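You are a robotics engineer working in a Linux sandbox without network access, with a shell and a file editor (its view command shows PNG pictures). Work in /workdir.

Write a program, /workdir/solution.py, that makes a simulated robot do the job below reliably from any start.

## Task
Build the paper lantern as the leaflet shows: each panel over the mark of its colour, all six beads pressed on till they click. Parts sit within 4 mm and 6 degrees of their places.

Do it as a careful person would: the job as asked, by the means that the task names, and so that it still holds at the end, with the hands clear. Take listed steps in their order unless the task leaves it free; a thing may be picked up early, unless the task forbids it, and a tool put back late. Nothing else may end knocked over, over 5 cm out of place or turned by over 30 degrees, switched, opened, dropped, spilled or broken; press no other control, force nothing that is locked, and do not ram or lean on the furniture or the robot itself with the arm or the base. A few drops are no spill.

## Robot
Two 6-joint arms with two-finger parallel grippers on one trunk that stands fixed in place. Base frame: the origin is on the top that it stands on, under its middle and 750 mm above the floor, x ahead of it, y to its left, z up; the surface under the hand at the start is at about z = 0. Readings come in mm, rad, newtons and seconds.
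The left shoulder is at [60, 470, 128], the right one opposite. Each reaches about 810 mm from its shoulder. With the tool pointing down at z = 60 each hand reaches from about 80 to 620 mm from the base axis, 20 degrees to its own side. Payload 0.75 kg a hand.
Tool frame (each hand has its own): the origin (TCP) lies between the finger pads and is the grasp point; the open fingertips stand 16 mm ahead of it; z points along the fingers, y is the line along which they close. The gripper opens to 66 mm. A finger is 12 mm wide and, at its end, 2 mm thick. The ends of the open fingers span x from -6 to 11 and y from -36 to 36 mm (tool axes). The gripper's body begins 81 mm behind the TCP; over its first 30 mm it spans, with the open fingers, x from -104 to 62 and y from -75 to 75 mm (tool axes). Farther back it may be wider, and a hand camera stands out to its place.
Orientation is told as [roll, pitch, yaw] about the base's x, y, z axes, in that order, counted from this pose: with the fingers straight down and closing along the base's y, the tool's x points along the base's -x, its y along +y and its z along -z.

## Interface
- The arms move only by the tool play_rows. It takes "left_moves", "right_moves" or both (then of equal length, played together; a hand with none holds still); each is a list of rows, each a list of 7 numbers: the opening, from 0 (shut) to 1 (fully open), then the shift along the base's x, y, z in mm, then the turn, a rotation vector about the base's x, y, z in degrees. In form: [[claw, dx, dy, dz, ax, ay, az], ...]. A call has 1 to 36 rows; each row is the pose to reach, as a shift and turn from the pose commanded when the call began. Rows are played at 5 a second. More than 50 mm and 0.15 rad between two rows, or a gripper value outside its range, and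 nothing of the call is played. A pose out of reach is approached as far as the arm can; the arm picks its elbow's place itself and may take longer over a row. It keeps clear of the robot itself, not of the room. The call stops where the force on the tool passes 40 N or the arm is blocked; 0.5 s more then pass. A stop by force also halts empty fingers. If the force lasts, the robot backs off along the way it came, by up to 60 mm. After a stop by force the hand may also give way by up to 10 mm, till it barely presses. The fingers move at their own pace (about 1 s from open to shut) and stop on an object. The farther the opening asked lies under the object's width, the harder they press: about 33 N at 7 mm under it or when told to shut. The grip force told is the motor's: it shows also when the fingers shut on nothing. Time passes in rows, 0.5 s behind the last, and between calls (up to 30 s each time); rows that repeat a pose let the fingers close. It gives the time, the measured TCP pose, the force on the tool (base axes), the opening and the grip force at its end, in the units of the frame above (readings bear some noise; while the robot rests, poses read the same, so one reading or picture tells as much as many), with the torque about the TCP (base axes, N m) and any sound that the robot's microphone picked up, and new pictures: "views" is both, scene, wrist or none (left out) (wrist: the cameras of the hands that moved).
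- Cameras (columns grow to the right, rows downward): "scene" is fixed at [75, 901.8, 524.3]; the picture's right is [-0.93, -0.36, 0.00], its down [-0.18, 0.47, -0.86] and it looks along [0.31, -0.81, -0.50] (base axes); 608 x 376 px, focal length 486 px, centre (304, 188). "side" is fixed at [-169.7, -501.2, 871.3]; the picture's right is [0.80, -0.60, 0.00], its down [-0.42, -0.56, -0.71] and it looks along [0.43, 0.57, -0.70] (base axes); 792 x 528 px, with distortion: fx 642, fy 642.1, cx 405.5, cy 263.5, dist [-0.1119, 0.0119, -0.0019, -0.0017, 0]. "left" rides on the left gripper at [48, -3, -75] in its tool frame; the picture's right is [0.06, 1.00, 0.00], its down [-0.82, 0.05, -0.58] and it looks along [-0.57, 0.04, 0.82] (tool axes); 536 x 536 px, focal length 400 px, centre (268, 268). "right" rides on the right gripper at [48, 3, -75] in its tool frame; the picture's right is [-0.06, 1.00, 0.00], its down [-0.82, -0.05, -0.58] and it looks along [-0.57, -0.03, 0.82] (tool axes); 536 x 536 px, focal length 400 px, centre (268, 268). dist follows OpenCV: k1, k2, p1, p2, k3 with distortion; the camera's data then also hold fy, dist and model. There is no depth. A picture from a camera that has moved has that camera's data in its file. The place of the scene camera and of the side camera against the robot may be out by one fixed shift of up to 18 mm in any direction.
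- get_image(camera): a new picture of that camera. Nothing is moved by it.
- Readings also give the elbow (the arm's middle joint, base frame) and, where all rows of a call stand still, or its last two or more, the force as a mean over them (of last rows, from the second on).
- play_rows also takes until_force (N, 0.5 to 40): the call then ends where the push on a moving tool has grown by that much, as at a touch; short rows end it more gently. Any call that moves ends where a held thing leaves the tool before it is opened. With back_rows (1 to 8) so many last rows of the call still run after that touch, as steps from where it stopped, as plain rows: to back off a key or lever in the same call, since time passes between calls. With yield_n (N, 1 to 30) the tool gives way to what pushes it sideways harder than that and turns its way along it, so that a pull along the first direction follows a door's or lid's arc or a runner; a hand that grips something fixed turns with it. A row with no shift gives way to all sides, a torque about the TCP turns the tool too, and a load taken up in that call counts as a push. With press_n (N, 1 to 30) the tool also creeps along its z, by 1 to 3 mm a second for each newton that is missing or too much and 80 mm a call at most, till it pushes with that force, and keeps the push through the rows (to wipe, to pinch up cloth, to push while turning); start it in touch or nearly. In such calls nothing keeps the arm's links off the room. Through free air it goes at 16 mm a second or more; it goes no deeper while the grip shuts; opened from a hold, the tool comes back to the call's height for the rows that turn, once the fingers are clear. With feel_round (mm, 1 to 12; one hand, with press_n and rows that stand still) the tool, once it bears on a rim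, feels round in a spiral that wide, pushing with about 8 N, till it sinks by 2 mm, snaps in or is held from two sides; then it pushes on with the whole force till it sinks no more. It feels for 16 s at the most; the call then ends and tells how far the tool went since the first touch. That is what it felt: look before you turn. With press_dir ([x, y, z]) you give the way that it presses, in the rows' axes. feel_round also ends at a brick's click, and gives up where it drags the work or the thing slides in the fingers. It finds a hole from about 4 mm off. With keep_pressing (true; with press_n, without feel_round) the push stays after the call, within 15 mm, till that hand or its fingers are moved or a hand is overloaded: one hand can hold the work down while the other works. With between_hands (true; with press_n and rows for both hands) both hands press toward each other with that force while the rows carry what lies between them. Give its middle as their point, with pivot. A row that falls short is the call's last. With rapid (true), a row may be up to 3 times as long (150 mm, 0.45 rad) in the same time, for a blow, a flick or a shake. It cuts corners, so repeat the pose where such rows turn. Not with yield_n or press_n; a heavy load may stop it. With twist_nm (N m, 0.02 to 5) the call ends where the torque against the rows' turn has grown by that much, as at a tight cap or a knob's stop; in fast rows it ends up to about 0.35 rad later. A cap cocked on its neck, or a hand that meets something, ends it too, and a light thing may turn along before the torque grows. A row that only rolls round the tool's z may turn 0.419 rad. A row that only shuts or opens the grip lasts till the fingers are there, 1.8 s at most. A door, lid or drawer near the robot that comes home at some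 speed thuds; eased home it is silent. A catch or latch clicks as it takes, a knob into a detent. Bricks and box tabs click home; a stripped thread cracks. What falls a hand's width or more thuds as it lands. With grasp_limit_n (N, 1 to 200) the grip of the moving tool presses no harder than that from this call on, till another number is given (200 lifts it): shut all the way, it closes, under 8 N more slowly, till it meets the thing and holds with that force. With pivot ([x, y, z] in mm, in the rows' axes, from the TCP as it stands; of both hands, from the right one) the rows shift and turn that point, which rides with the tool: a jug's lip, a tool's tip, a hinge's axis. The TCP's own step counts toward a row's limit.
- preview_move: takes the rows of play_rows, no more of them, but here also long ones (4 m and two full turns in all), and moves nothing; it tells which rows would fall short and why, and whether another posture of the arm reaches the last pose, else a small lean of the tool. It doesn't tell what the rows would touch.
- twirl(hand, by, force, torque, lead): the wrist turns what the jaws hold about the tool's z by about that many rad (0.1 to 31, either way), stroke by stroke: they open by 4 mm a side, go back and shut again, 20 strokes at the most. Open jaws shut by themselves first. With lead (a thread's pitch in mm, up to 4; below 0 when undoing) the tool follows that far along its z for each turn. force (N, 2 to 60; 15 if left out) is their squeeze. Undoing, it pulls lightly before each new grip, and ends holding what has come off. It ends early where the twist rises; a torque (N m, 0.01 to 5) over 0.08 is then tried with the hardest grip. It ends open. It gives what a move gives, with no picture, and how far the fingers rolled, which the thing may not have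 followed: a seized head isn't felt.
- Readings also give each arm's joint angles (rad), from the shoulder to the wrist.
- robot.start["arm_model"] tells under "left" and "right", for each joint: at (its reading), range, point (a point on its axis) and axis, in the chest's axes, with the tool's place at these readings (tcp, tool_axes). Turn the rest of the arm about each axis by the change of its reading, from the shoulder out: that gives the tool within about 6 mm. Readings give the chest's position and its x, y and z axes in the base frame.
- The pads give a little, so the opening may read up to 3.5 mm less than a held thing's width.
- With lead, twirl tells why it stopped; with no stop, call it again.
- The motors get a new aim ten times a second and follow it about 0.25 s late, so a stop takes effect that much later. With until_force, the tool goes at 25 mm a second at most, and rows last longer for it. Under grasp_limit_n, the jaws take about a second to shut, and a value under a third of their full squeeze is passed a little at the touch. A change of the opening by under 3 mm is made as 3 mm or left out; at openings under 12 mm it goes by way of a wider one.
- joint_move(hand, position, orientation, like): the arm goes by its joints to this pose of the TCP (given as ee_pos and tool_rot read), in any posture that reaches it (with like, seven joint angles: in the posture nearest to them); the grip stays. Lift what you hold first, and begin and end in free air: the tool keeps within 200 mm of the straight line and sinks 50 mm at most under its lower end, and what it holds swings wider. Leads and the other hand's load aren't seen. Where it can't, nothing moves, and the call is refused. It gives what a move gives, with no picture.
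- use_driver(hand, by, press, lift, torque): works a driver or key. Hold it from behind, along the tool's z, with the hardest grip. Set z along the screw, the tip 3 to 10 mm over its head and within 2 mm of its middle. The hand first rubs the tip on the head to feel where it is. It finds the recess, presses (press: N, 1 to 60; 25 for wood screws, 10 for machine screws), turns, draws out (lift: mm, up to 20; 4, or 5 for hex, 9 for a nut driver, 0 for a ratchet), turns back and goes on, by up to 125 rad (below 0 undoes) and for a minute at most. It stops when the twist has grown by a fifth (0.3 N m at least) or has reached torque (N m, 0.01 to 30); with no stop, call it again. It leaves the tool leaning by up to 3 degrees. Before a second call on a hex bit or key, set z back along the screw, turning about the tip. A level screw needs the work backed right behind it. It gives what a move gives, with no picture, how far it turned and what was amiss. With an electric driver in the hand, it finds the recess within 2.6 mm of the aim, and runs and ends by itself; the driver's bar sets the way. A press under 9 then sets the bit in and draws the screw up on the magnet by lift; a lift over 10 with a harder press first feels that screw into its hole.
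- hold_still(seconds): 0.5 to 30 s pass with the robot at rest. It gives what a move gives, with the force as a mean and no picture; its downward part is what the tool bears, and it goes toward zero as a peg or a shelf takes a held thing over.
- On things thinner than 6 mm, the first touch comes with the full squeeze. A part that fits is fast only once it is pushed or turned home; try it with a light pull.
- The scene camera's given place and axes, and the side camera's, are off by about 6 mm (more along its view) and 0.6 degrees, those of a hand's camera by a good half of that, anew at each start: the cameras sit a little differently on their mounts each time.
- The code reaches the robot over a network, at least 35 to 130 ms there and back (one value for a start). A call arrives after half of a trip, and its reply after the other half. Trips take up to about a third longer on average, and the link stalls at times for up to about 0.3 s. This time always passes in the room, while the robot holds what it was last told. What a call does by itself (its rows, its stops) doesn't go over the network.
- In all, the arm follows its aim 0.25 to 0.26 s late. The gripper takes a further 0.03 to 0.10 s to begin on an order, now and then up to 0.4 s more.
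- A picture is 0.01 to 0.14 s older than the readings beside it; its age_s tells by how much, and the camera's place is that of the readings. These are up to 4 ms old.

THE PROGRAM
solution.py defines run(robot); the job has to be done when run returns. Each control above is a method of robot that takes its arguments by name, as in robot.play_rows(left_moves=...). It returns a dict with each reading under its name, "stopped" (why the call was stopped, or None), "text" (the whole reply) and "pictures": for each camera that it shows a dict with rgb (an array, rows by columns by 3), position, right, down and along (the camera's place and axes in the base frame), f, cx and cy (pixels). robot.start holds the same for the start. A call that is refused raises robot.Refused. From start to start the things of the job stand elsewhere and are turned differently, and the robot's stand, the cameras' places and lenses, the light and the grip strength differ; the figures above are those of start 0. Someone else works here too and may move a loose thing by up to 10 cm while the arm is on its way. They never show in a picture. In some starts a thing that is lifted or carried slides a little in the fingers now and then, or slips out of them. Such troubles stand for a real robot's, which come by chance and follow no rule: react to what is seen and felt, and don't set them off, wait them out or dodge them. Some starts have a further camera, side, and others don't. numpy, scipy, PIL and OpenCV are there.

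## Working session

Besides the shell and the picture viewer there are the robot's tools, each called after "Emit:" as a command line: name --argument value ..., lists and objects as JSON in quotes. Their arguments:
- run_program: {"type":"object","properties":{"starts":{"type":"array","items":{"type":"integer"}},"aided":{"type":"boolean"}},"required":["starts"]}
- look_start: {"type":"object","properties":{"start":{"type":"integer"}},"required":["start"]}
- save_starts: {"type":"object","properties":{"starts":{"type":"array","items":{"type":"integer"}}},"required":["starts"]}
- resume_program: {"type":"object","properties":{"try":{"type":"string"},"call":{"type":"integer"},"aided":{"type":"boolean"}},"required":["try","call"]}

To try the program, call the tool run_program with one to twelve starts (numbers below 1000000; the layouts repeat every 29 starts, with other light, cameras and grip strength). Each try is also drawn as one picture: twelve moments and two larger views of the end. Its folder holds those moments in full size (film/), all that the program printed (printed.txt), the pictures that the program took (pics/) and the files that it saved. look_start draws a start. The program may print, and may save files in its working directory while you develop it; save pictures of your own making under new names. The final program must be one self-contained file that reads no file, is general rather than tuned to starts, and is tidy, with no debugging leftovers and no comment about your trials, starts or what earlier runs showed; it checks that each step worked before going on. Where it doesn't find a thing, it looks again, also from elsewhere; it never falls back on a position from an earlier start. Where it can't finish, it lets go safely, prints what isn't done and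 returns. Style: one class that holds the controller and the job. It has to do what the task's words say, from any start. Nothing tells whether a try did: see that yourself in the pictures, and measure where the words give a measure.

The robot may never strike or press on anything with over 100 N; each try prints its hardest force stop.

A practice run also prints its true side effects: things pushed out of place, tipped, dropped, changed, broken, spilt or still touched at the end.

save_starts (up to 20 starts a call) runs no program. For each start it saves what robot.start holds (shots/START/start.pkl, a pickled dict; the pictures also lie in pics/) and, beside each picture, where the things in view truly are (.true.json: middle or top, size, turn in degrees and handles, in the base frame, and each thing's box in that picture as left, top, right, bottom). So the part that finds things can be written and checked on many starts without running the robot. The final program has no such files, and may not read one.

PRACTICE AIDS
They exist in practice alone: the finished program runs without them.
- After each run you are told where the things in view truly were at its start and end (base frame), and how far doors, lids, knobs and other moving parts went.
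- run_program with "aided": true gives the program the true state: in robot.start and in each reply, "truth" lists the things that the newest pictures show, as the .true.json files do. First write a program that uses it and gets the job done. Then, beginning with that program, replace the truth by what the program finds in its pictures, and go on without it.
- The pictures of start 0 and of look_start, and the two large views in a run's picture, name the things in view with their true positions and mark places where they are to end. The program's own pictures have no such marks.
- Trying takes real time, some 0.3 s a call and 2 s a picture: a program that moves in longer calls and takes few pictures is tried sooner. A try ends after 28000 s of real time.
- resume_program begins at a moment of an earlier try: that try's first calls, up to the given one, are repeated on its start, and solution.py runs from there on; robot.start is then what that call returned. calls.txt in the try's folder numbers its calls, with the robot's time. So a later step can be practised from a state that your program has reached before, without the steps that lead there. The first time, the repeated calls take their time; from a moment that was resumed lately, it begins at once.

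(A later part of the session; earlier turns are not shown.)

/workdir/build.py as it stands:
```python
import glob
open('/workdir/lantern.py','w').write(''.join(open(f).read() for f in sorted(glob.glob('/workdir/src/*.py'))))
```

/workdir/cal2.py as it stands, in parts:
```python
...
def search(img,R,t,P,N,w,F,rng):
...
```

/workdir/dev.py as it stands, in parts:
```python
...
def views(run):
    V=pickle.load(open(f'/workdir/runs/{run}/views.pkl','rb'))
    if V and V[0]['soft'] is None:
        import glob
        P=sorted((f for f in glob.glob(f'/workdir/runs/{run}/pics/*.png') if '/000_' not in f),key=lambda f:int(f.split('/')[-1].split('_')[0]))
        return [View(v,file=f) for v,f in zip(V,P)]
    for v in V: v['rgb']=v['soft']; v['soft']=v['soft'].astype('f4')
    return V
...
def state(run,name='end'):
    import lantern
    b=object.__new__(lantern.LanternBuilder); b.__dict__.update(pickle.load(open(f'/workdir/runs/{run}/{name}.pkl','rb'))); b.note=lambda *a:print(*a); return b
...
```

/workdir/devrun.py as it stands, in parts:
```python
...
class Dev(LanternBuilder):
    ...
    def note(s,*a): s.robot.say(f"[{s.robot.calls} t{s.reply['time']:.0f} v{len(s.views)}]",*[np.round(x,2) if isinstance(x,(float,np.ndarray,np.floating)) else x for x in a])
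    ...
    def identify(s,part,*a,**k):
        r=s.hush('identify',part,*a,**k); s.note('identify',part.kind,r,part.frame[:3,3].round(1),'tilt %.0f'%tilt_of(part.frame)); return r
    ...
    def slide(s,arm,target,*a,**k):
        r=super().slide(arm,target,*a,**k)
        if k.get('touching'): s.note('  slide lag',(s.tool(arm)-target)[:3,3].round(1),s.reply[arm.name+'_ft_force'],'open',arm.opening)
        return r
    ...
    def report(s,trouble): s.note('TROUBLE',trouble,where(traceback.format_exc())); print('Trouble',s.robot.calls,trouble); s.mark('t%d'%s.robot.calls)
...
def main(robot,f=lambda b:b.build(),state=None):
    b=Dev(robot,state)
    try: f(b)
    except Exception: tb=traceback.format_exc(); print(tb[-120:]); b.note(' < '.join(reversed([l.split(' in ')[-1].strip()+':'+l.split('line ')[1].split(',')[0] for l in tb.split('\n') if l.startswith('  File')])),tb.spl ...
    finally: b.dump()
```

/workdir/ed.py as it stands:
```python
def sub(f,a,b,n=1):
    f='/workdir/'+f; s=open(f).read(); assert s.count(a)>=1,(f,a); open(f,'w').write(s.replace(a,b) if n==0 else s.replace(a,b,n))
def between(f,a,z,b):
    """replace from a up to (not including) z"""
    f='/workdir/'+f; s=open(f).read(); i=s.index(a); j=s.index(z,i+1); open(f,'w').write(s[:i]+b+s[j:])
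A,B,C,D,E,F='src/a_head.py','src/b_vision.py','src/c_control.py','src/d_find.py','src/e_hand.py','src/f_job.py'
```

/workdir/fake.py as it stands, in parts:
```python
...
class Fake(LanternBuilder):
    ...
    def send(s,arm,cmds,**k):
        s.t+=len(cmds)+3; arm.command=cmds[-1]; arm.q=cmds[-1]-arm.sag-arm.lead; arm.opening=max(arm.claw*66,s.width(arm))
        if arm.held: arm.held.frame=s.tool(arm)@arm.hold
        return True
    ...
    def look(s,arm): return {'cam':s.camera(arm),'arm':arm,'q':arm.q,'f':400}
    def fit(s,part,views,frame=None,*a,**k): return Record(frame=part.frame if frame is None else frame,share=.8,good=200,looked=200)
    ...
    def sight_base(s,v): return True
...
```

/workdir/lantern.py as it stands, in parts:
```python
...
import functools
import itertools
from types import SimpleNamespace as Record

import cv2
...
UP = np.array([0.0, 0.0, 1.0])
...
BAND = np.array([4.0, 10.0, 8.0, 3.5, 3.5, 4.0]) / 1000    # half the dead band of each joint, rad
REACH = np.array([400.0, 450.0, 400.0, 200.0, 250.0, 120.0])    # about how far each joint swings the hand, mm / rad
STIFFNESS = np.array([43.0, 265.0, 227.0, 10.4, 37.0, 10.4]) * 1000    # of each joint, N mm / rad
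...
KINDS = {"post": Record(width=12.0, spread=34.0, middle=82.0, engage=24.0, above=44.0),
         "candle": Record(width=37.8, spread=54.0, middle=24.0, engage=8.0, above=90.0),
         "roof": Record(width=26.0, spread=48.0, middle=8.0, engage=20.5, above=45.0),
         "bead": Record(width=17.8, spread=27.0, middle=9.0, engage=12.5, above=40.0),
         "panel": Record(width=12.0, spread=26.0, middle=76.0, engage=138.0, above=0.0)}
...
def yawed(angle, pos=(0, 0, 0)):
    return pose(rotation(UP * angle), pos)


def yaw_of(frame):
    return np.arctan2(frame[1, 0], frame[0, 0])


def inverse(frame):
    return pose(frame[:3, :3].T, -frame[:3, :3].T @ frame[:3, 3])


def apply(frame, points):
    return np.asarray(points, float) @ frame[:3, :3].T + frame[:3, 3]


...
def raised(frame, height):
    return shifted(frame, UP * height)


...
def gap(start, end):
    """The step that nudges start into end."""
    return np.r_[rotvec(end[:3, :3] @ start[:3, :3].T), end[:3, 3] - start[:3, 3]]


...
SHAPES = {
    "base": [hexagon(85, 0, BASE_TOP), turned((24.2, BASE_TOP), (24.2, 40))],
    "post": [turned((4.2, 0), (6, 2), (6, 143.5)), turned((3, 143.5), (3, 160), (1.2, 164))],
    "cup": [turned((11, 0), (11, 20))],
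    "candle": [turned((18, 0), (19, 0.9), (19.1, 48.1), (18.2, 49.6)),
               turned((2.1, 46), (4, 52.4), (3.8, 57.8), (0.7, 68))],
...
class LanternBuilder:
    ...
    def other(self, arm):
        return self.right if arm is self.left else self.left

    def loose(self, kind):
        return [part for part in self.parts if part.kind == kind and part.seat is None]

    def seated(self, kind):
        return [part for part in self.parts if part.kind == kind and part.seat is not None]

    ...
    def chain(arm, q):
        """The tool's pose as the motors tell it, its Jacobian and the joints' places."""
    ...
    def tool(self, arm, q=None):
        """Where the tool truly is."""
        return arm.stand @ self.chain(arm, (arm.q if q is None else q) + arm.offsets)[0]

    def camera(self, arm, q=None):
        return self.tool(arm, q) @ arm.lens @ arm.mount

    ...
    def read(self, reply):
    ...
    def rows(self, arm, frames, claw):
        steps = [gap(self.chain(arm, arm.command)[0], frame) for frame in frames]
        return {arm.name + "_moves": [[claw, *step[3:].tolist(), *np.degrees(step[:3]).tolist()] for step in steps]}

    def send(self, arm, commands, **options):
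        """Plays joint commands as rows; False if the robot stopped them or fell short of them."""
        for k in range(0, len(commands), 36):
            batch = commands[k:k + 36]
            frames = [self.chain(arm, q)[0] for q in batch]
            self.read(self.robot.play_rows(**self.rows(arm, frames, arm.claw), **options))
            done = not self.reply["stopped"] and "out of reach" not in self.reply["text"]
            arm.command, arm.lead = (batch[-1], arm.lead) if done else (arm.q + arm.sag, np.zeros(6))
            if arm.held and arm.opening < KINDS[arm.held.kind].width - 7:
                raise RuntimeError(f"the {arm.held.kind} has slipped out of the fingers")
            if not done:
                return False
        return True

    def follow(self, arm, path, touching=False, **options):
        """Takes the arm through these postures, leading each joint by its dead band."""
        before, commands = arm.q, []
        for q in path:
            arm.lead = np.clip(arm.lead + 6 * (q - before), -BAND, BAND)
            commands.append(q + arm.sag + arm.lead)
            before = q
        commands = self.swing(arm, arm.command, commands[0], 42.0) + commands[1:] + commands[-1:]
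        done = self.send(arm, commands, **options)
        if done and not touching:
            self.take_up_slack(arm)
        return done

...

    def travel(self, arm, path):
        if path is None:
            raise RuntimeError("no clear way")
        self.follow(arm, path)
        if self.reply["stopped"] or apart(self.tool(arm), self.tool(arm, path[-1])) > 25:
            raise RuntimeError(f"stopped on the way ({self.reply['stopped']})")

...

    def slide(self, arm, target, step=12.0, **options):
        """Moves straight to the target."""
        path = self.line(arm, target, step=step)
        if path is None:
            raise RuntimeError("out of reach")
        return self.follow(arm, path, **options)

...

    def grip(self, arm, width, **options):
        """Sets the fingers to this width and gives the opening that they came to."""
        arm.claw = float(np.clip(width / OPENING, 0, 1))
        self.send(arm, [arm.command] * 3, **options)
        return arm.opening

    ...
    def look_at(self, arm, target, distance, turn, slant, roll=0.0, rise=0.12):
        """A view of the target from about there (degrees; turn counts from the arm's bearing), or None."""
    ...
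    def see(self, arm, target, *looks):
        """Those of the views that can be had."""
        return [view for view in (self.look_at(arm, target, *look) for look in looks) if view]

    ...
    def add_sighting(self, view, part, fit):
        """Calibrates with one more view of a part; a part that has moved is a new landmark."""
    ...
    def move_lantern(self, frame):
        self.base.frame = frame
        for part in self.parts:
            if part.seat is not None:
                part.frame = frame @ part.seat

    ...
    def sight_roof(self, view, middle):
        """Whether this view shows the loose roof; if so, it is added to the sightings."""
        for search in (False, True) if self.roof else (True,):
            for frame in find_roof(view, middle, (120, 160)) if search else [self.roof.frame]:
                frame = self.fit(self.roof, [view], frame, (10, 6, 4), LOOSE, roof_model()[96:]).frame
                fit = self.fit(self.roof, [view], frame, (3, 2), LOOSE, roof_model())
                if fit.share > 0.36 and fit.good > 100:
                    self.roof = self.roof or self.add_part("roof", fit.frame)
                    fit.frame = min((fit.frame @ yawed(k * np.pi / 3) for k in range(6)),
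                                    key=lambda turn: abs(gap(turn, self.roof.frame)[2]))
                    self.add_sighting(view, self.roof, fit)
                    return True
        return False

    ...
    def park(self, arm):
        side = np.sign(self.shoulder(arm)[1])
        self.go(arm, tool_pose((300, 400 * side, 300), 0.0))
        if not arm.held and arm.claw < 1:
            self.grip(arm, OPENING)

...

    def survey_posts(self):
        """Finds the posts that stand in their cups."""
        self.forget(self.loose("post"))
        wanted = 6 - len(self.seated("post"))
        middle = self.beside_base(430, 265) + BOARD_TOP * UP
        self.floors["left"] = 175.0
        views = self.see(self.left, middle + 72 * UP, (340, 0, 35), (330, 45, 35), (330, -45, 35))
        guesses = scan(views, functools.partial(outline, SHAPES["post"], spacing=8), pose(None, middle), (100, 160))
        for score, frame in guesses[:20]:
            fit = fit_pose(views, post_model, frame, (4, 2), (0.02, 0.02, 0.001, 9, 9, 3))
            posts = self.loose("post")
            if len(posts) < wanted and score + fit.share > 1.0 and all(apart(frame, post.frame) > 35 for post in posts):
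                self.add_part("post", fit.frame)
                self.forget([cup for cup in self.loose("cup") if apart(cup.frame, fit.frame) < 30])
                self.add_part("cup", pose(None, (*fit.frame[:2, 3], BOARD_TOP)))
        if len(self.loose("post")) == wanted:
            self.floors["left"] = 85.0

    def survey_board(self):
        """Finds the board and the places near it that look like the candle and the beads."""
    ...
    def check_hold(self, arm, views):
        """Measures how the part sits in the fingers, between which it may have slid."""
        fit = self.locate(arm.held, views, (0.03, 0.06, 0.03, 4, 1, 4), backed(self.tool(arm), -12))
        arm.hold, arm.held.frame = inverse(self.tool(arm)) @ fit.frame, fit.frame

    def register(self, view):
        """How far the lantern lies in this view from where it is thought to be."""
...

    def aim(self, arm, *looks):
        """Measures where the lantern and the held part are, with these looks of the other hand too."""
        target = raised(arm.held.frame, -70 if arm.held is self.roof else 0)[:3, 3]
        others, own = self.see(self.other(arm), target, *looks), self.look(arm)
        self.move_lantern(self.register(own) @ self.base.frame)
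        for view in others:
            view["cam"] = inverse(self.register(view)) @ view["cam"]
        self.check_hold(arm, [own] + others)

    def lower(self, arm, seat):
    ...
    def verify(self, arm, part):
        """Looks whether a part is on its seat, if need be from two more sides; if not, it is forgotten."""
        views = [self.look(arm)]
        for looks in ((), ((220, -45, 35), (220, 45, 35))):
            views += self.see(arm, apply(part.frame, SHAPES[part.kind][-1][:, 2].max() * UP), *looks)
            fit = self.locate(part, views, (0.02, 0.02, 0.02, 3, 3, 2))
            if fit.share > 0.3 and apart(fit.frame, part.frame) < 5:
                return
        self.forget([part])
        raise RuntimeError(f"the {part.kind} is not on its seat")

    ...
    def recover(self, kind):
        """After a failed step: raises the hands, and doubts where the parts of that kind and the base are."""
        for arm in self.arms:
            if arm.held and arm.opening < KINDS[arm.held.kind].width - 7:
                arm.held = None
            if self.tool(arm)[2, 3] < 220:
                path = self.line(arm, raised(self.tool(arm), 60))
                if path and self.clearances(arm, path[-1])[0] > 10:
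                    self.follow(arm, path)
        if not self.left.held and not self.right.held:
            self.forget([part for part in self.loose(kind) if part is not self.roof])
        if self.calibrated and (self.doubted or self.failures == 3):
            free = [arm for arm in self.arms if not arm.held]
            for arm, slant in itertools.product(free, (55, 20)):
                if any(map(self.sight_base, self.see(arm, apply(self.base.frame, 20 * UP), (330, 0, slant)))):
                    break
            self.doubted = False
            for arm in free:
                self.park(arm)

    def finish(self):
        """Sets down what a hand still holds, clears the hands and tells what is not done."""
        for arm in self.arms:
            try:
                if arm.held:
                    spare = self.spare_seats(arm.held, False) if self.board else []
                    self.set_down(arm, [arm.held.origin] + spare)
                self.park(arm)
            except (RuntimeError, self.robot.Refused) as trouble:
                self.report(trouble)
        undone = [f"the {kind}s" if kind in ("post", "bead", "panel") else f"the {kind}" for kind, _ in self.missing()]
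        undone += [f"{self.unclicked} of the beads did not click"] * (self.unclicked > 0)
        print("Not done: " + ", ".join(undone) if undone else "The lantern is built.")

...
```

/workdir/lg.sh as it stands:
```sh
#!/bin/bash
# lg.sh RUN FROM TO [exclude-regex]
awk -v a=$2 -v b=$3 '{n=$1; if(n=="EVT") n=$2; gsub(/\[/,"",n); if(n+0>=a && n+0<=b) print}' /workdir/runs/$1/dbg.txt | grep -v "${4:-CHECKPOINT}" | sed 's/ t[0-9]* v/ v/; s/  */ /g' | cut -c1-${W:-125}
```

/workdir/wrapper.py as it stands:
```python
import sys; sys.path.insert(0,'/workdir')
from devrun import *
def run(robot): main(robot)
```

```bash
cd /workdir; cut -c1-260 runs/038_start103/dbg.txt | grep -v "  fit"; ls runs/035_start103/pics | sed -n '78,84p'
```

```text
[302 t547 v0] limits [[-3.05, 3.05], [-1.82, 1.22], [0.03, 3.11], [-3.05, 3.05], [-1.83, 2.2], [-3.05, 3.05]]
[326 t570 v8] identify bead True [186.7 391.9   9.5] tilt 0
[332 t583 v11] identify bead True [339.2 450.3   7.5] tilt 0
[347 t596 v14] identify bead True [192.2 525.1   7.4] tilt 0
[348 t601 v14] TROUBLE stopped on the way (None) travel:944 < look_at:1022 < <genexpr>:1039 < see:1039 < identify:1245 < job:8
[348 t601 v14] CHECKPOINT t348
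[349 t603 v14] CHECKPOINT end
1025_right.png
1028_right.json
1028_right.png
1030_right.json
1030_right.png
1032_right.json
1032_right.png
```

```bash
cd /workdir; cat > t23.py <<'E'
from dev import *
from lantern import *
b=state('038_start103','t348'); a=b.left
print('q',a.q,'cmd',a.command,'sag',a.sag*1000,'lead',a.lead*1000); print(b.tool(a)[:3,3],b.chain(a,a.command)[0][:3,3]); print(b.reply['text'][:300])
print([(p.frame[:3,3].round().tolist()) for p in b.loose('bead')])
V=views('038_start103')
for v in V[-4:]: print(v['call'],v['q'],v['tool'][:3,3])
E
python3 t23.py; tail -8 runs/038_start103/calls.txt
```

```text
q [-0.22  0.11  1.98  0.04  1.3   0.1 ] cmd [-0.17  0.11  1.84  0.04  1.38  0.14] sag [  55.47   -4.34 -127.5     2.47   85.1    44.66] lead [-4.  10.  -8.  -3.5  3.5 -4. ]
[354.64 531.02  79.11] [387.93 519.13 110.81]
time: 601.0
left_ee_pos: [359.0, 530.0, 78.1]
left_tool_rot: [-0.01, 0.243, 0.337]
left_ft_force: [-4.5, -1.2, -1.1]
left_mean force: [-4.79, -1.07, 0.02]
left_torque: [-0.01, -0.14, 0.09]
left_opening: 30.5
left_grasp_force: 0.0
left_joint angles: [-0.223, 0.108, 0.0, 1.979, 0.04, 1.297, 0.098]
lef
[[187.0, 392.0, 9.0], [339.0, 450.0, 7.0], [192.0, 525.0, 7.0], [362.0, 561.0, 5.0]]
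332 [ 0.39 -0.18  2.39 -0.27  0.85  1.58] [318.13 410.62  60.47]
335 [-0.46 -0.37  2.51 -0.01  1.28 -0.07] [183.22 535.36  77.11]
344 [-0.16 -0.24  2.46 -0.13  1.36 -0.21] [194.48 518.47  75.53]
347 [-0.85 -0.27  2.47  0.3   1.34  0.42] [196.76 540.8   81.03]
368 589.8 s preview_move
369 592.0 s play_rows
370 592.0 s get_image
371 592.2 s preview_move
372 596.2 s play_rows
373 596.3 s get_image
374 601.0 s play_rows
375 602.8 s play_rows
```

```bash
cd /workdir; cat > t23.py <<'E'
from dev import *
from lantern import *
b=state('038_start103','t348'); a=b.left
print([l for l in b.reply['text'].split('\n') if not l.startswith(('left_','right_'))]); print(b.reply.keys())
e=state('038_start103','end'); a=e.left; print('end q',a.q,'cmd',a.command,e.tool(a)[:3,3])
V=views('038_start103'); v=V[-1]
a=b.left; a.q=v['q']; a.sag=np.zeros(6); a.command=a.q
b.allowed=lambda *x:True
def tr(arm,path):
    for q in path: print(q,b.tool(arm,q)[:3,3])
    raise SystemExit
b.travel=tr
b.look_at(a,b.loose('bead')[3].frame[:3,3]+9*UP,150,0,12)
E
python3 t23.py
```

```text
['time: 601.0', "left joints allow a turn about the tool's z of: [3.142, -2.967]", 'chest position: [0.1, 0.1, 128.0]', 'chest axes: [[1.0, 0.0, 0.0], [0.0, 1.0, 0.0], [0.0, 0.0, 1.0]]']
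dict_keys(['stopped', 'text', 'time', 'left_ee_pos', 'left_tool_rot', 'left_ft_force', 'left_mean force', 'left_torque', 'left_opening', 'left_grasp_force', 'left_joint angles', 'left_elbow', 'right_ee_pos', 'right_tool_rot', 'right_ft_force', 'right_mean force', 'right_torque', 'right_opening', 'right_grasp_force', 'right_joint angles', 'right_elbow', "left joints allow a turn about the tool's z of", 'chest position', 'chest axes', 'pictures'])
end q [-0.22 -0.    1.88  0.04  1.5   0.1 ] cmd [-0.17  0.01  1.73  0.04  1.58  0.15] [348.64 530.5  144.5 ]
[-0.8  -0.24  2.42  0.27  1.34  0.38] [207.17 547.83  82.21]
[-0.75 -0.2   2.37  0.25  1.33  0.34] [218.66 554.04  83.05]
[-0.7  -0.16  2.32  0.22  1.33  0.3 ] [231.19 559.32  83.57]
[-0.65 -0.12  2.28  0.2   1.33  0.27] [244.66 563.58  83.77]
[-0.59 -0.08  2.23  0.17  1.33  0.23] [258.99 566.7   83.65]
[-0.54 -0.04  2.18  0.15  1.33  0.19] [274.08 568.6   83.22]
[-0.49 -0.    2.13  0.12  1.32  0.15] [289.83 569.2   82.48]
[-0.44  0.03  2.08  0.1   1.32  0.11] [306.13 568.42  81.43]
[-0.39  0.07  2.03  0.07  1.32  0.08] [322.87 566.22  80.09]
[-0.34  0.11  1.98  0.04  1.32  0.04] [339.91 562.52  78.46]
[-0.29  0.15  1.93  0.02  1.32 -0.  ] [357.12 557.3   76.54]
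[-0.29  0.15  1.93  0.02  1.32 -0.  ] [357.12 557.3   76.54]
```

```bash
cd /workdir; cat > t24.py <<'E'
from dev import *
from lantern import *
import glob
for run in ('036_start103','034_start5','034_start8'):
    print(run)
    for f in sorted(glob.glob(f'runs/{run}/s*.pkl'))[1::3]:
        b=state(run,f.split('/')[-1][:-4]); print('  ',f[-7:-4],*[(a.sag*1000).round().astype(int) for a in b.arms])
E
python3 t24.py; cat > solution.py <<'E'
import sys; sys.path.insert(0,'/workdir')
from devrun import *
def job(b):
    for a in b.arms: a.command=a.q+a.sag; a.claw=a.opening/66
    f=b.follow
    def follow(arm,path,*a,**k):
        r=f(arm,path,*a,**k); b.note('follow',r,len(path),b.tool(arm,path[-1])[:3,3].round(),gap(b.tool(arm,path[-1]),b.tool(arm))[3:].round(),(arm.sag*1000).round()); return r
    b.follow=follow
    b.recover('bead'); b.survey_board()
    for p in b.loose('bead')[:3]:
        try: b.identify(p)
        except RuntimeError as e: b.report(e); b.slide(b.left,raised(b.tool(b.left),60))
def run(robot): main(robot,job,'036_start103/s10.pkl')
E
```

```text
036_start103
   s01 [  1  -4 -22   3   9  -2] [ -3 -13  15   2  -4  11]
   s04 [ -4   2 -14   1   7  -3] [ -3 -13  15   2  -4  11]
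   s07 [ -2   5 -19  -8   5   5] [ -3 -13  15   2  -4  11]
   s10 [  -2   17 -125   -5   84   -4] [-2 -6  1  0  2  7]
   s13 [   3    4 -100    1   70    6] [-2 -6  1  0  2  7]
   s16 [  11   17 -101  -13   57   29] [ 7 -9 -3 -1 -4 -5]
   s19 [ -14   29 -127    5   71  -30] [-3 -9  4 -3  0  0]
034_start5
   s01 [ -1 -10 -12   1   9   1] [ -2 -16   5   0   0  11]
   s04 [ -1  -5 -10   4   4   0] [ -2 -16   5   0   0  11]
   s07 [-15 -12 -13  52  -5 -55] [-3 -2  9  4 -3 -1]
   s10 [-10 -14  -8  27 -13 -16] [-11 -10   7   2  -1   1]
   s13 [-17 -11 -13  30  -4 -22] [-1 -6  7  2 -2  2]
   s16 [-17   1 -16  35   5 -23] [  4  -6 -11  -3   2  -1]
   s19 [  2 -29  14  -6 -37   3] [-5 -9 -6 -5 -1  0]
034_start8
   s01 [  0  -9 -26  -5  15   1] [ -6 -13  15   4  -7   7]
   s04 [  4  -4 -22  -6  13   2] [ -6 -13  15   4  -7   7]
   s07 [  3  -5 -16  -9   8   7] [ -4 -10   9   4   2   5]
   s10 [ 13  -4 -31 -12  12  18] [-4 -2  4  6 -1  2]
   s13 [ 15   0 -15 -12   0  24] [-4 -2  4  6 -1  2]
   s16 [ 23   3 -21 -21  -5  35] [  4 -12  -1   3   1  -5]
   s19 [ 10 -20   4  -2 -27  14] [ -4 -10   8   0   4  -1]
```

Emit:
resume_program --try "035_start103" --call 328

```text
start 103: the program crashed; ended at 597 s after 44 calls; force stops 0; side effects: none; picture: runs/039_start103/film.png
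truly, at the start (base frame, mm): lantern base middle [279.0, 170.0, 20.0], turned -97.0 degrees; bamboo post middle [458.0, 486.0, 90.0], turned -92.0 degrees; bamboo post middle [456.0, 411.0, 90.0], turned -92.0 degrees; bamboo post middle [454.0, 336.0, 90.0], turned -92.0 degrees; bamboo post middle [398.0, 488.0, 90.0], turned -92.0 degrees; bamboo post middle [396.0, 413.0, 90.0], turned -92.0 degrees; bamboo post middle [394.0, 338.0, 90.0], turned -92.0 degrees; battery candle middle [256.0, 463.0, 42.0], turned 17.0 degrees; lantern roof middle [252.0, -74.0, 30.0], turned 100.0 degrees; red lantern panel middle [483.0, -39.0, 84.0], turned -90.0 degrees; yellow lantern panel middle [437.0, -39.0, 84.0], turned -90.0 degrees; green lantern panel middle [391.0, -39.0, 84.0], turned -90.0 degrees; red lantern panel middle [437.0, -129.0, 84.0], turned -90.0 degrees; yellow lantern panel middle [391.0, -129.0, 84.0], turned -90.0 degrees; green lantern panel middle [483.0, -129.0, 84.0], turned -90.0 degrees; gold bead middle [262.0, 382.0, 18.0], turned -116.0 degrees
truly, at the end (base frame, mm): lantern base middle [279.0, 170.0, 20.0], turned -97.0 degrees; bamboo post middle [213.0, 219.0, 90.0], turned -145.0 degrees; bamboo post middle [204.0, 138.0, 90.0], turned -144.0 degrees; bamboo post middle [270.0, 89.0, 90.0], turned -145.0 degrees; bamboo post middle [354.0, 203.0, 90.0], turned -113.0 degrees; bamboo post middle [345.0, 121.0, 90.0], turned -128.0 degrees; battery candle middle [278.0, 171.0, 66.0], turned -33.0 degrees; lantern roof middle [279.0, 171.0, 174.0], turned 143.0 degrees; red lantern panel middle [484.0, -39.0, 84.0], turned -90.0 degrees; yellow lantern panel middle [438.0, -39.0, 84.0], turned -90.0 degrees; green lantern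 panel middle [392.0, -39.0, 84.0], turned -90.0 degrees; red lantern panel middle [437.0, -129.0, 84.0], turned -90.0 degrees; yellow lantern panel middle [391.0, -129.0, 84.0], turned -90.0 degrees; green lantern panel middle [483.0, -129.0, 84.0], turned -90.0 degrees; gold bead middle [271.0, 89.0, 170.0], turned -161.0 degrees; gold bead middle [196.0, 525.0, 18.0], turned 137.0 degrees
Traceback (most recent call last):
  File "solution.py", line 13, in run
    def run(robot): main(robot,job,'036_start103/s10.pkl')
                    ~~~~^^^^^^^^^^^^^^^^^^^^^^^^^^^^^^^^^^
  File "/workdir/devrun.py", line 87, in main
    finally: b.dump()
             ~~~~~~^^
  File "/workdir/devrun.py", line 81, in dump
    s.mark('end'); pickle.dump(s.views,open('views.pkl','wb'))
    ~~~~~~^^^^^^^
  File "/workdir/devrun.py", line 79, in mark
    pickle.dump({k:v for k,v in s.__dict__.items() if k not in('robot','views')},open(name+'.pkl','wb'))
    ~~~~~~~~~~~^^^^^^^^^^^^^^^^^^^^^^^^^^^^^^^^^^^^^^^^^^^^^^^^^^^^^^^^^^^^^^^^^^^^^^^^^^^^^^^^^^^^^^^^^
AttributeError: Can't get local object 'job.<locals>.follow'
```

```bash
cd /workdir; cut -c1-160 runs/039_start103/dbg.txt | grep -v "  fit" | sed 's/  */ /g'
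```

```text
[303 t549 v0] follow True 5 [213. 381. 148.] [-10. 4. 3.] [ -2. 36. -146. -5. 71. -4.]
[304 t551 v0] follow True 6 [213. 331. 251.] [-11. 5. -0.] [ -2. 71. -176. -9. 69. -1.]
[306 t553 v1] follow True 5 [233. 451. 251.] [ 1. 10. 4.] [ 36. 70. -160. -4. 64. 36.]
[308 t555 v2] follow True 6 [213. 586. 251.] [ 1. 17. 0.] [ 77. 48. -146. 11. 64. 69.]
[310 t557 v3] follow True 6 [335. 529. 251.] [ -1. -12. -7.] [ 53. 52. -176. 3. 77. 58.]
[312 t559 v4] follow True 7 [333. 361. 251.] [ -9. -14. -1.] [ 12. 65. -193. -5. 85. 7.]
[315 t564 v5] follow True 9 [181. 393. 77.] [ 14. -12. 7.] [ 5. 29. -133. -6. 78. -4.]
[321 t566 v6] follow True 3 [190. 387. 77.] [ 1. -3. -4.] [ -5. 23. -133. -6. 90. -4.]
[324 t569 v7] follow True 12 [192. 392. 77.] [ 2. 7. -1.] [ 39. 10. -133. -5. 85. 75.]
[325 t569 v8] identify bead True [186.6 391.9 9.5] tilt 0
[326 t573 v8] follow True 7 [332. 448. 77.] [ 1. -3. -3.] [ 26. 10. -134. -5. 88. 30.]
[328 t577 v9] follow True 16 [321. 482. 65.] [1. 7. 1.] [ 42. 10. -119. 4. 75. 57.]
[330 t583 v10] follow True 25 [320. 419. 65.] [-2. -9. -4.] [ 25. 12. -122. -9. 105. 15.]
[331 t583 v11] identify bead True [339.1 450.3 7.5] tilt 0
[333 t588 v11] follow True 13 [188. 521. 77.] [-6. 15. -0.] [ 97. -16. -108. 17. 100. 85.]
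[342 t592 v12] follow True 7 [197. 522. 77.] [-3. -4. -1.] [ 69. -11. -121. 19. 100. 36.]
[345 t596 v13] follow True 16 [196. 529. 77.] [ 1. 12. 4.] [115. -41. -85. 19. 75. 140.]
[346 t596 v14] identify bead True [192.2 525.1 7.4] tilt 0
[346 t596 v14] CHECKPOINT end
```

```bash
cd /workdir; W=200 ./lg.sh 036_start103 248 262 'CHECKPOINT\|  fit'; cat > solution.py <<'E'
import numpy as np
def run(robot):
    def go(rows):
        r=robot.play_rows(left_moves=rows); print(r['time'],r['left_ee_pos'],r['left_tool_rot'],r['left_joint angles'][5],r['stopped'],[l for l in r['text'].split('\n') if 'reach' in l])
    go([[.5,0,0,20,0,0,0],[.5,0,0,40,0,0,0]]*1+[[.5,0,0,40,0,0,0]]*2)
    u=np.array([-154,93,0])/180
    go([[.5,*(u*k),0,0,0] for k in (20,40,60,80,100,80,60,40,20,10,10,10)])
    go([[.5,0,0,0,0,0,0]]*3)
    go([[.5,*(-u*k),0,0,0] for k in (10,20,20,20)])
    go([[.5,*(u*k),0,0,0] for k in (20,40,60,80,100,120,120)])
    go([[.5,*(-u*k),0,0,0] for k in (10,20,20,20)])
E
```

```text
[251 v67] locate check_hold bead 1 share 0.63 good 22 [0.9 0.7 0.1] [-0.9 2. -0.1]
[251 v67] hold bead [ 0.1 1.1 -0.1] [0.6 0.5 0.3] open 16.0
[253 v67] settle 0.72 in 2
[254 v67] slide lag [-0.3 0.8 0.5] [3.8, -5.2, 0.7] open 16.0
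[255 v67] slide lag [0.1 1.6 2. ] [-1.4, 1.9, 3.1] open 16.0
EVT 256 437.2 None ['heard: snap']
[257 v67] push 14 [-37.1 -69.3 7.5] [-0.8, -0.2, -1.2] open 16.0
EVT 259 442.8 None ["left hand out of reach, approached as far as the arm can: row 1 (row 1: the arm can't take that pose from this posture; short by 0.0 mm and 0.052 rad)"]
[259 v67] grip left 24 -> 23.8 0.0
[260 v67] push 12 [340.49 128.04 181.14] [0.8, 0.1, 0.7] open 23.8
[261 v67] grip left 30 -> 30.0 0.0
```

Emit:
resume_program --try "035_start103" --call 328

```text
start 103: the program ran to its end; ended at 557 s after 6 calls; force stops 0; side effects: none; picture: runs/040_start103/film.png
truly, at the start (base frame, mm): lantern base middle [279.0, 170.0, 20.0], turned -97.0 degrees; bamboo post middle [458.0, 486.0, 90.0], turned -92.0 degrees; bamboo post middle [456.0, 411.0, 90.0], turned -92.0 degrees; bamboo post middle [454.0, 336.0, 90.0], turned -92.0 degrees; bamboo post middle [398.0, 488.0, 90.0], turned -92.0 degrees; bamboo post middle [396.0, 413.0, 90.0], turned -92.0 degrees; bamboo post middle [394.0, 338.0, 90.0], turned -92.0 degrees; battery candle middle [256.0, 463.0, 42.0], turned 17.0 degrees; lantern roof middle [252.0, -74.0, 30.0], turned 100.0 degrees; red lantern panel middle [483.0, -39.0, 84.0], turned -90.0 degrees; yellow lantern panel middle [437.0, -39.0, 84.0], turned -90.0 degrees; green lantern panel middle [391.0, -39.0, 84.0], turned -90.0 degrees; red lantern panel middle [437.0, -129.0, 84.0], turned -90.0 degrees; yellow lantern panel middle [391.0, -129.0, 84.0], turned -90.0 degrees; green lantern panel middle [483.0, -129.0, 84.0], turned -90.0 degrees; gold bead middle [262.0, 382.0, 18.0], turned -116.0 degrees
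truly, at the end (base frame, mm): lantern base middle [279.0, 170.0, 20.0], turned -97.0 degrees; bamboo post middle [213.0, 219.0, 90.0], turned -145.0 degrees; bamboo post middle [204.0, 138.0, 90.0], turned -144.0 degrees; bamboo post middle [270.0, 89.0, 90.0], turned -145.0 degrees; bamboo post middle [289.0, 252.0, 90.0], turned -127.0 degrees; bamboo post middle [354.0, 203.0, 90.0], turned -113.0 degrees; bamboo post middle [345.0, 121.0, 90.0], turned -128.0 degrees; battery candle middle [278.0, 171.0, 66.0], turned -33.0 degrees; lantern roof middle [279.0, 171.0, 174.0], turned 143.0 degrees; red lantern panel middle [484.0, -39.0, 84.0], turned -90.0 degrees; yellow lantern panel middle [438.0, -39.0, 84.0], turned -90.0 degrees; green lantern panel middle [392.0, -39.0, 84.0], turned -90.0 degrees; red lantern panel middle [437.0, -129.0, 84.0], turned -90.0 degrees; yellow lantern panel middle [391.0, -129.0, 84.0], turned -90.0 degrees; green lantern panel middle [483.0, -129.0, 84.0], turned -90.0 degrees; gold bead middle [271.0, 89.0, 170.0], turned -161.0 degrees
548.3 [210.3, 379.5, 121.5] [-0.016, 0.264, -0.539] 1.44 None []
551.2 [200.8, 385.1, 122.5] [-0.017, 0.255, -0.536] 1.447 None []
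552.6 [201.0, 384.9, 122.7] [-0.017, 0.255, -0.536] 1.447 None []
554.0 [218.3, 375.1, 122.9] [-0.017, 0.257, -0.536] 1.435 None []
555.9 [120.9, 432.4, 125.9] [-0.017, 0.239, -0.539] 1.614 None []
557.3 [135.8, 424.4, 122.9] [-0.017, 0.255, -0.537] 1.564 None []
```

```bash
cd /workdir; cat > e31.py <<'E'
from ed import *
sub(A,'import itertools\n','import itertools\nimport re\n')
between(C,'    def send(self, arm, commands, **options):','    def follow(self','''    def send(self, arm, commands):
        """Plays joint commands as rows; False if the robot stopped them or fell short of them."""
        while commands:
            frames = [self.chain(arm, q)[0] for q in commands[:36]]
            self.read(self.robot.play_rows(**self.rows(arm, frames, arm.claw)))
            short = re.search(r"row (\\d+):.*short by ([\\d.]+) mm", self.reply["text"])
            played = int(short[1]) if short else len(frames)
            arm.command, commands = commands[played - 1], commands[played:]
            if self.reply["stopped"]:
                arm.command, arm.lead = arm.q + arm.sag, np.zeros(6)
            if arm.held and arm.opening < KINDS[arm.held.kind].width - 7:
                raise RuntimeError(f"the {arm.held.kind} has slipped out of the fingers")
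            if self.reply["stopped"] or (short and float(short[2]) > 1):
                return False
        return True

''')
sub(C,'def follow(self, arm, path, touching=False, **options):','def follow(self, arm, path, touching=False):')
between(C,'        done = self.send(arm, commands, **options)','    def travel(self','''        done = self.send(arm, commands)
        if not touching:
            self.take_up_slack(arm)
        return done

    @staticmethod
    def take_up_slack(arm):
        """Learns the sag in free air. More than a joint can sag means that the command was not as reckoned."""
        arm.lead = np.clip(arm.command - arm.q - arm.sag, -BAND, BAND)
        arm.sag = np.clip(arm.command - arm.q - arm.lead, -SAG, SAG)
        arm.command = arm.q + arm.sag + arm.lead

''')
sub(A,'REACH = np','SAG = np.array([6.0, 20.0, 28.0, 8.0, 16.0, 8.0]) / 1000    # the most that each joint hangs off its command, rad\nREACH = np')
sub(C,'def slide(self, arm, target, step=12.0, **options):','def slide(self, arm, target, step=12.0, touching=False):')
sub(C,'return self.follow(arm, path, **options)','return self.follow(arm, path, touching)')
sub(C,'def grip(self, arm, width, **options):','def grip(self, arm, width):')
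sub(C,'[arm.command] * 3, **options)','[arm.command] * 3)')
sub(C,'''        """Whether this view shows the loose roof; if so, it is added to the sightings."""''','''        """Whether this view shows the roof; if so, it is added to the sightings, or the lantern is set under it."""''')
sub(C,'''                    self.add_sighting(view, self.roof, fit)
''','''                    if self.roof.seat is None:
                        self.add_sighting(view, self.roof, fit)
                    else:
                        frame = fit.frame @ inverse(self.roof.seat)
                        self.move_lantern(yawed(yaw_of(frame), (*fit.frame[:2, 3], 0)))
''')
sub(E,'''        others, own = self.see(self.other(arm), target, *looks), self.look(arm)
        self.move_lantern(self.register(own) @ self.base.frame)
        for view in others:
            view["cam"] = inverse(self.register(view)) @ view["cam"]
        self.check_hold(arm, [own] + others)
''','''        others, own = self.see(self.other(arm), target, *looks), self.look(arm)
        self.move_lantern(self.register(own) @ self.base.frame)
        self.check_hold(arm, [own] + self.aligned(others))
''')
sub(E,'''    def aim(self, arm, *looks):''','''    def aligned(self, views):
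        """The views with their cameras placed by the lantern that they show."""
        return [{**view, "cam": inverse(self.register(view)) @ view["cam"]} for view in views]

    def aim(self, arm, *looks):''')
sub(E,'''            views += self.see(arm, apply(part.frame, SHAPES[part.kind][-1][:, 2].max() * UP), *looks)
''','''            views += self.aligned(self.see(arm, apply(part.frame, SHAPES[part.kind][-1][:, 2].max() * UP), *looks))
''')
between(F,'''            free = [arm for arm in self.arms if not arm.held]''','''    def finish(self):''','''            self.find_lantern()

''')
sub(D,'''    def survey_posts(self):''','''    def find_lantern(self):
        """Looks for the lantern again with a free hand's camera."""
        top = (self.seated("roof") or [self.base])[0]
        for arm in (arm for arm in self.arms if not arm.held):
            views = (view for slant in (20, 50, 35) for view in self.see(arm, top.frame[:3, 3], (330, 0, slant)))
            seen = any(self.sight_base(view) if top is self.base else self.sight_roof(view, top.frame[:3, 3])
                       for view in views)
            self.park(arm)
            if seen:
                break
        self.doubted = False

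    def survey_posts(self):''')
E
python3 e31.py && python3 build.py && python3 -m pyflakes lantern.py; cp wrapper.py solution.py; grep -n "def send" -A4 fake.py; timeout 500 python3 t8.py 0 2>&1 | tail -3
```

```text
8:    def send(s,arm,cmds,**k):
9-        s.t+=len(cmds)+3; arm.command=cmds[-1]; arm.q=cmds[-1]-arm.sag-arm.lead; arm.opening=max(arm.claw*66,s.width(arm))
10-        if arm.held: arm.held.frame=s.tool(arm)@arm.hold
11-        return True
12-    def width(s,arm):
rearranged bead 90 -> 0 cpu 5
The lantern is built.
rows/5 1107 cpu 59
python3.13: No module named pyflakes
```

Emit:
run_program --starts '[120,125,129]' --aided true

```text
start 120: the program ran to its end; ended at 1589 s after 1101 calls; force stops 0; side effects: none; picture: runs/041_start120/film.png
truly, at the start (base frame, mm): lantern base middle [221.0, 70.0, 20.0], turned 11.0 degrees; bamboo post middle [470.0, 455.0, 90.0], turned -90.0 degrees; bamboo post middle [470.0, 380.0, 90.0], turned -90.0 degrees; bamboo post middle [470.0, 305.0, 90.0], turned -90.0 degrees; bamboo post middle [410.0, 455.0, 90.0], turned -90.0 degrees; bamboo post middle [410.0, 380.0, 90.0], turned -90.0 degrees; bamboo post middle [410.0, 305.0, 90.0], turned -90.0 degrees; battery candle middle [210.0, 282.0, 42.0], turned -98.0 degrees; lantern roof middle [253.0, -251.0, 30.0], turned 85.0 degrees; red lantern panel middle [469.0, -122.0, 84.0], turned -89.0 degrees; yellow lantern panel middle [423.0, -122.0, 84.0], turned -89.0 degrees; green lantern panel middle [377.0, -123.0, 84.0], turned -89.0 degrees; red lantern panel middle [424.0, -212.0, 84.0], turned -89.0 degrees; yellow lantern panel middle [378.0, -213.0, 84.0], turned -89.0 degrees; green lantern panel middle [470.0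, -212.0, 84.0], turned -89.0 degrees; gold bead middle [362.0, 474.0, 18.0], turned -166.0 degrees
truly, at the end (base frame, mm): lantern base middle [220.0, 71.0, 20.0], turned 10.0 degrees; bamboo post middle [167.0, 134.0, 90.0], turned -160.0 degrees; bamboo post middle [139.0, 57.0, 90.0], turned -160.0 degrees; bamboo post middle [191.0, -7.0, 90.0], turned -160.0 degrees; bamboo post middle [248.0, 148.0, 90.0], turned -160.0 degrees; bamboo post middle [301.0, 85.0, 90.0], turned -140.0 degrees; bamboo post middle [272.0, 8.0, 90.0], turned -140.0 degrees; battery candle middle [220.0, 70.0, 66.0], turned -146.0 degrees; lantern roof middle [219.0, 71.0, 174.0], turned -110.0 degrees; red lantern panel middle [208.0, 141.0, 100.0], turned 9.0 degrees; yellow lantern panel middle [152.0, 95.0, 100.0], turned -110.0 degrees; green lantern panel middle [166.0, 25.0, 100.0], turned -50.0 degrees; red lantern panel middle [233.0, 0.0, 100.0], turned 10.0 degrees; yellow lantern panel middle [286.0, 46.0, 100.0], turned -110.0 degrees; green lantern panel middle [274.0, 117.0, 100.0], turned -50.0 degrees; gold bead middle [248.0, 148.0, 170.0], turned 116.0 degrees
Trouble 448 no room to take the bead
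Trouble 507 no room to take the bead
Trouble 556 the bead is not where it was
Trouble 573 the bead is not where it was
Trouble 635 no room to take the bead
Trouble 657 no room to take the bead
Trouble 729 no room to take the bead
The lantern is built.

start 125: the program ran to its end; ended at 1218 s after 697 calls; force stops 0; side effects: none; picture: runs/041_start125/film.png
truly, at the start (base frame, mm): lantern base middle [297.0, 148.0, 20.0], turned -92.0 degrees; bamboo post middle [470.0, 455.0, 90.0], turned -90.0 degrees; bamboo post middle [470.0, 380.0, 90.0], turned -90.0 degrees; bamboo post middle [470.0, 305.0, 90.0], turned -90.0 degrees; bamboo post middle [410.0, 455.0, 90.0], turned -90.0 degrees; bamboo post middle [410.0, 380.0, 90.0], turned -90.0 degrees; bamboo post middle [410.0, 305.0, 90.0], turned -90.0 degrees; battery candle middle [287.0, 512.0, 37.0], turned 180.0 degrees; lantern roof middle [256.0, -160.0, 30.0], turned -4.0 degrees; red lantern panel middle [478.0, -99.0, 84.0], turned -89.0 degrees; yellow lantern panel middle [432.0, -100.0, 84.0], turned -89.0 degrees; green lantern panel middle [386.0, -101.0, 84.0], turned -89.0 degrees; red lantern panel middle [434.0, -190.0, 84.0], turned -89.0 degrees; yellow lantern panel middle [388.0, -191.0, 84.0], turned -89.0 degrees; green lantern panel middle [480.0, -189.0, 84.0], turned -89.0 degrees; gold bead middle [246.0, 374.0, 18.0], turned -25.0 degrees
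truly, at the end (base frame, mm): lantern base middle [297.0, 148.0, 20.0], turned -92.0 degrees; bamboo post middle [227.0, 191.0, 90.0], turned -161.0 degrees; bamboo post middle [225.0, 109.0, 90.0], turned -150.0 degrees; bamboo post middle [294.0, 66.0, 90.0], turned -153.0 degrees; bamboo post middle [300.0, 230.0, 90.0], turned -142.0 degrees; bamboo post middle [370.0, 186.0, 90.0], turned -122.0 degrees; bamboo post middle [367.0, 104.0, 90.0], turned -123.0 degrees; battery candle middle [297.0, 147.0, 66.0], turned 88.0 degrees; lantern roof middle [297.0, 148.0, 174.0], turned 28.0 degrees; red lantern panel middle [226.0, 150.0, 100.0], turned -92.0 degrees; yellow lantern panel middle [335.0, 209.0, 100.0], turned -32.0 degrees; green lantern panel middle [331.0, 85.0, 100.0], turned 28.0 degrees; red lantern panel middle [368.0, 145.0, 100.0], turned -92.0 degrees; yellow lantern panel middle [260.0, 88.0, 100.0], turned -32.0 degrees; green lantern panel middle [264.0, 210.0, 100.0], turned 27.0 degrees; gold bead middle [369.0, 186.0, 170.0], turned -111.0 degrees
Trouble 314 the bead is not where it was
The lantern is built.

start 129: the program ran to its end; ended at 1423 s after 783 calls; force stops 0; side effects: none; picture: runs/041_start129/film.png
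truly, at the start (base frame, mm): lantern base middle [230.0, 166.0, 20.0], turned -175.0 degrees; bamboo post middle [460.0, 502.0, 90.0], turned -93.0 degrees; bamboo post middle [456.0, 427.0, 90.0], turned -93.0 degrees; bamboo post middle [453.0, 353.0, 90.0], turned -93.0 degrees; bamboo post middle [400.0, 505.0, 90.0], turned -93.0 degrees; bamboo post middle [396.0, 430.0, 90.0], turned -93.0 degrees; bamboo post middle [393.0, 355.0, 90.0], turned -93.0 degrees; battery candle middle [212.0, 535.0, 42.0], turned -62.0 degrees; lantern roof middle [188.0, -90.0, 30.0], turned -175.0 degrees; red lantern panel middle [463.0, -52.0, 84.0], turned -84.0 degrees; yellow lantern panel middle [417.0, -57.0, 84.0], turned -84.0 degrees; green lantern panel middle [372.0, -63.0, 84.0], turned -84.0 degrees; red lantern panel middle [428.0, -147.0, 84.0], turned -84.0 degrees; yellow lantern panel middle [382.0, -152.0, 84.0], turned -84.0 degrees; green lantern panel middle [473.0, -142.0, 84.0], turned -84.0 degrees; gold bead middle [219.0, 467.0, 18.0], turned 0.0 degrees
truly, at the end (base frame, mm): lantern base middle [230.0, 166.0, 20.0], turned -175.0 degrees; bamboo post middle [183.0, 233.0, 90.0], turned -165.0 degrees; bamboo post middle [149.0, 159.0, 90.0], turned -165.0 degrees; bamboo post middle [195.0, 91.0, 90.0], turned -145.0 degrees; bamboo post middle [265.0, 240.0, 90.0], turned -145.0 degrees; bamboo post middle [312.0, 172.0, 90.0], turned -146.0 degrees; bamboo post middle [277.0, 98.0, 90.0], turned -132.0 degrees; battery candle middle [230.0, 166.0, 66.0], turned 103.0 degrees; lantern roof middle [230.0, 165.0, 174.0], turned -175.0 degrees; red lantern panel middle [225.0, 236.0, 100.0], turned 5.0 degrees; yellow lantern panel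 middle [166.0, 196.0, 100.0], turned -115.0 degrees; green lantern panel middle [172.0, 125.0, 100.0], turned -56.0 degrees; red lantern panel middle [237.0, 95.0, 100.0], turned 5.0 degrees; yellow lantern panel middle [294.0, 135.0, 100.0], turned -115.0 degrees; green lantern panel middle [288.0, 207.0, 100.0], turned -56.0 degrees; gold bead middle [149.0, 158.0, 170.0], turned -87.0 degrees
Trouble 167 no clear way
Trouble 171 no clear way
Trouble 218 the fingers missed the roof
Trouble 250 the roof has slipped out of the fingers
Trouble 352 the bead is not where it was
The lantern is built.
```

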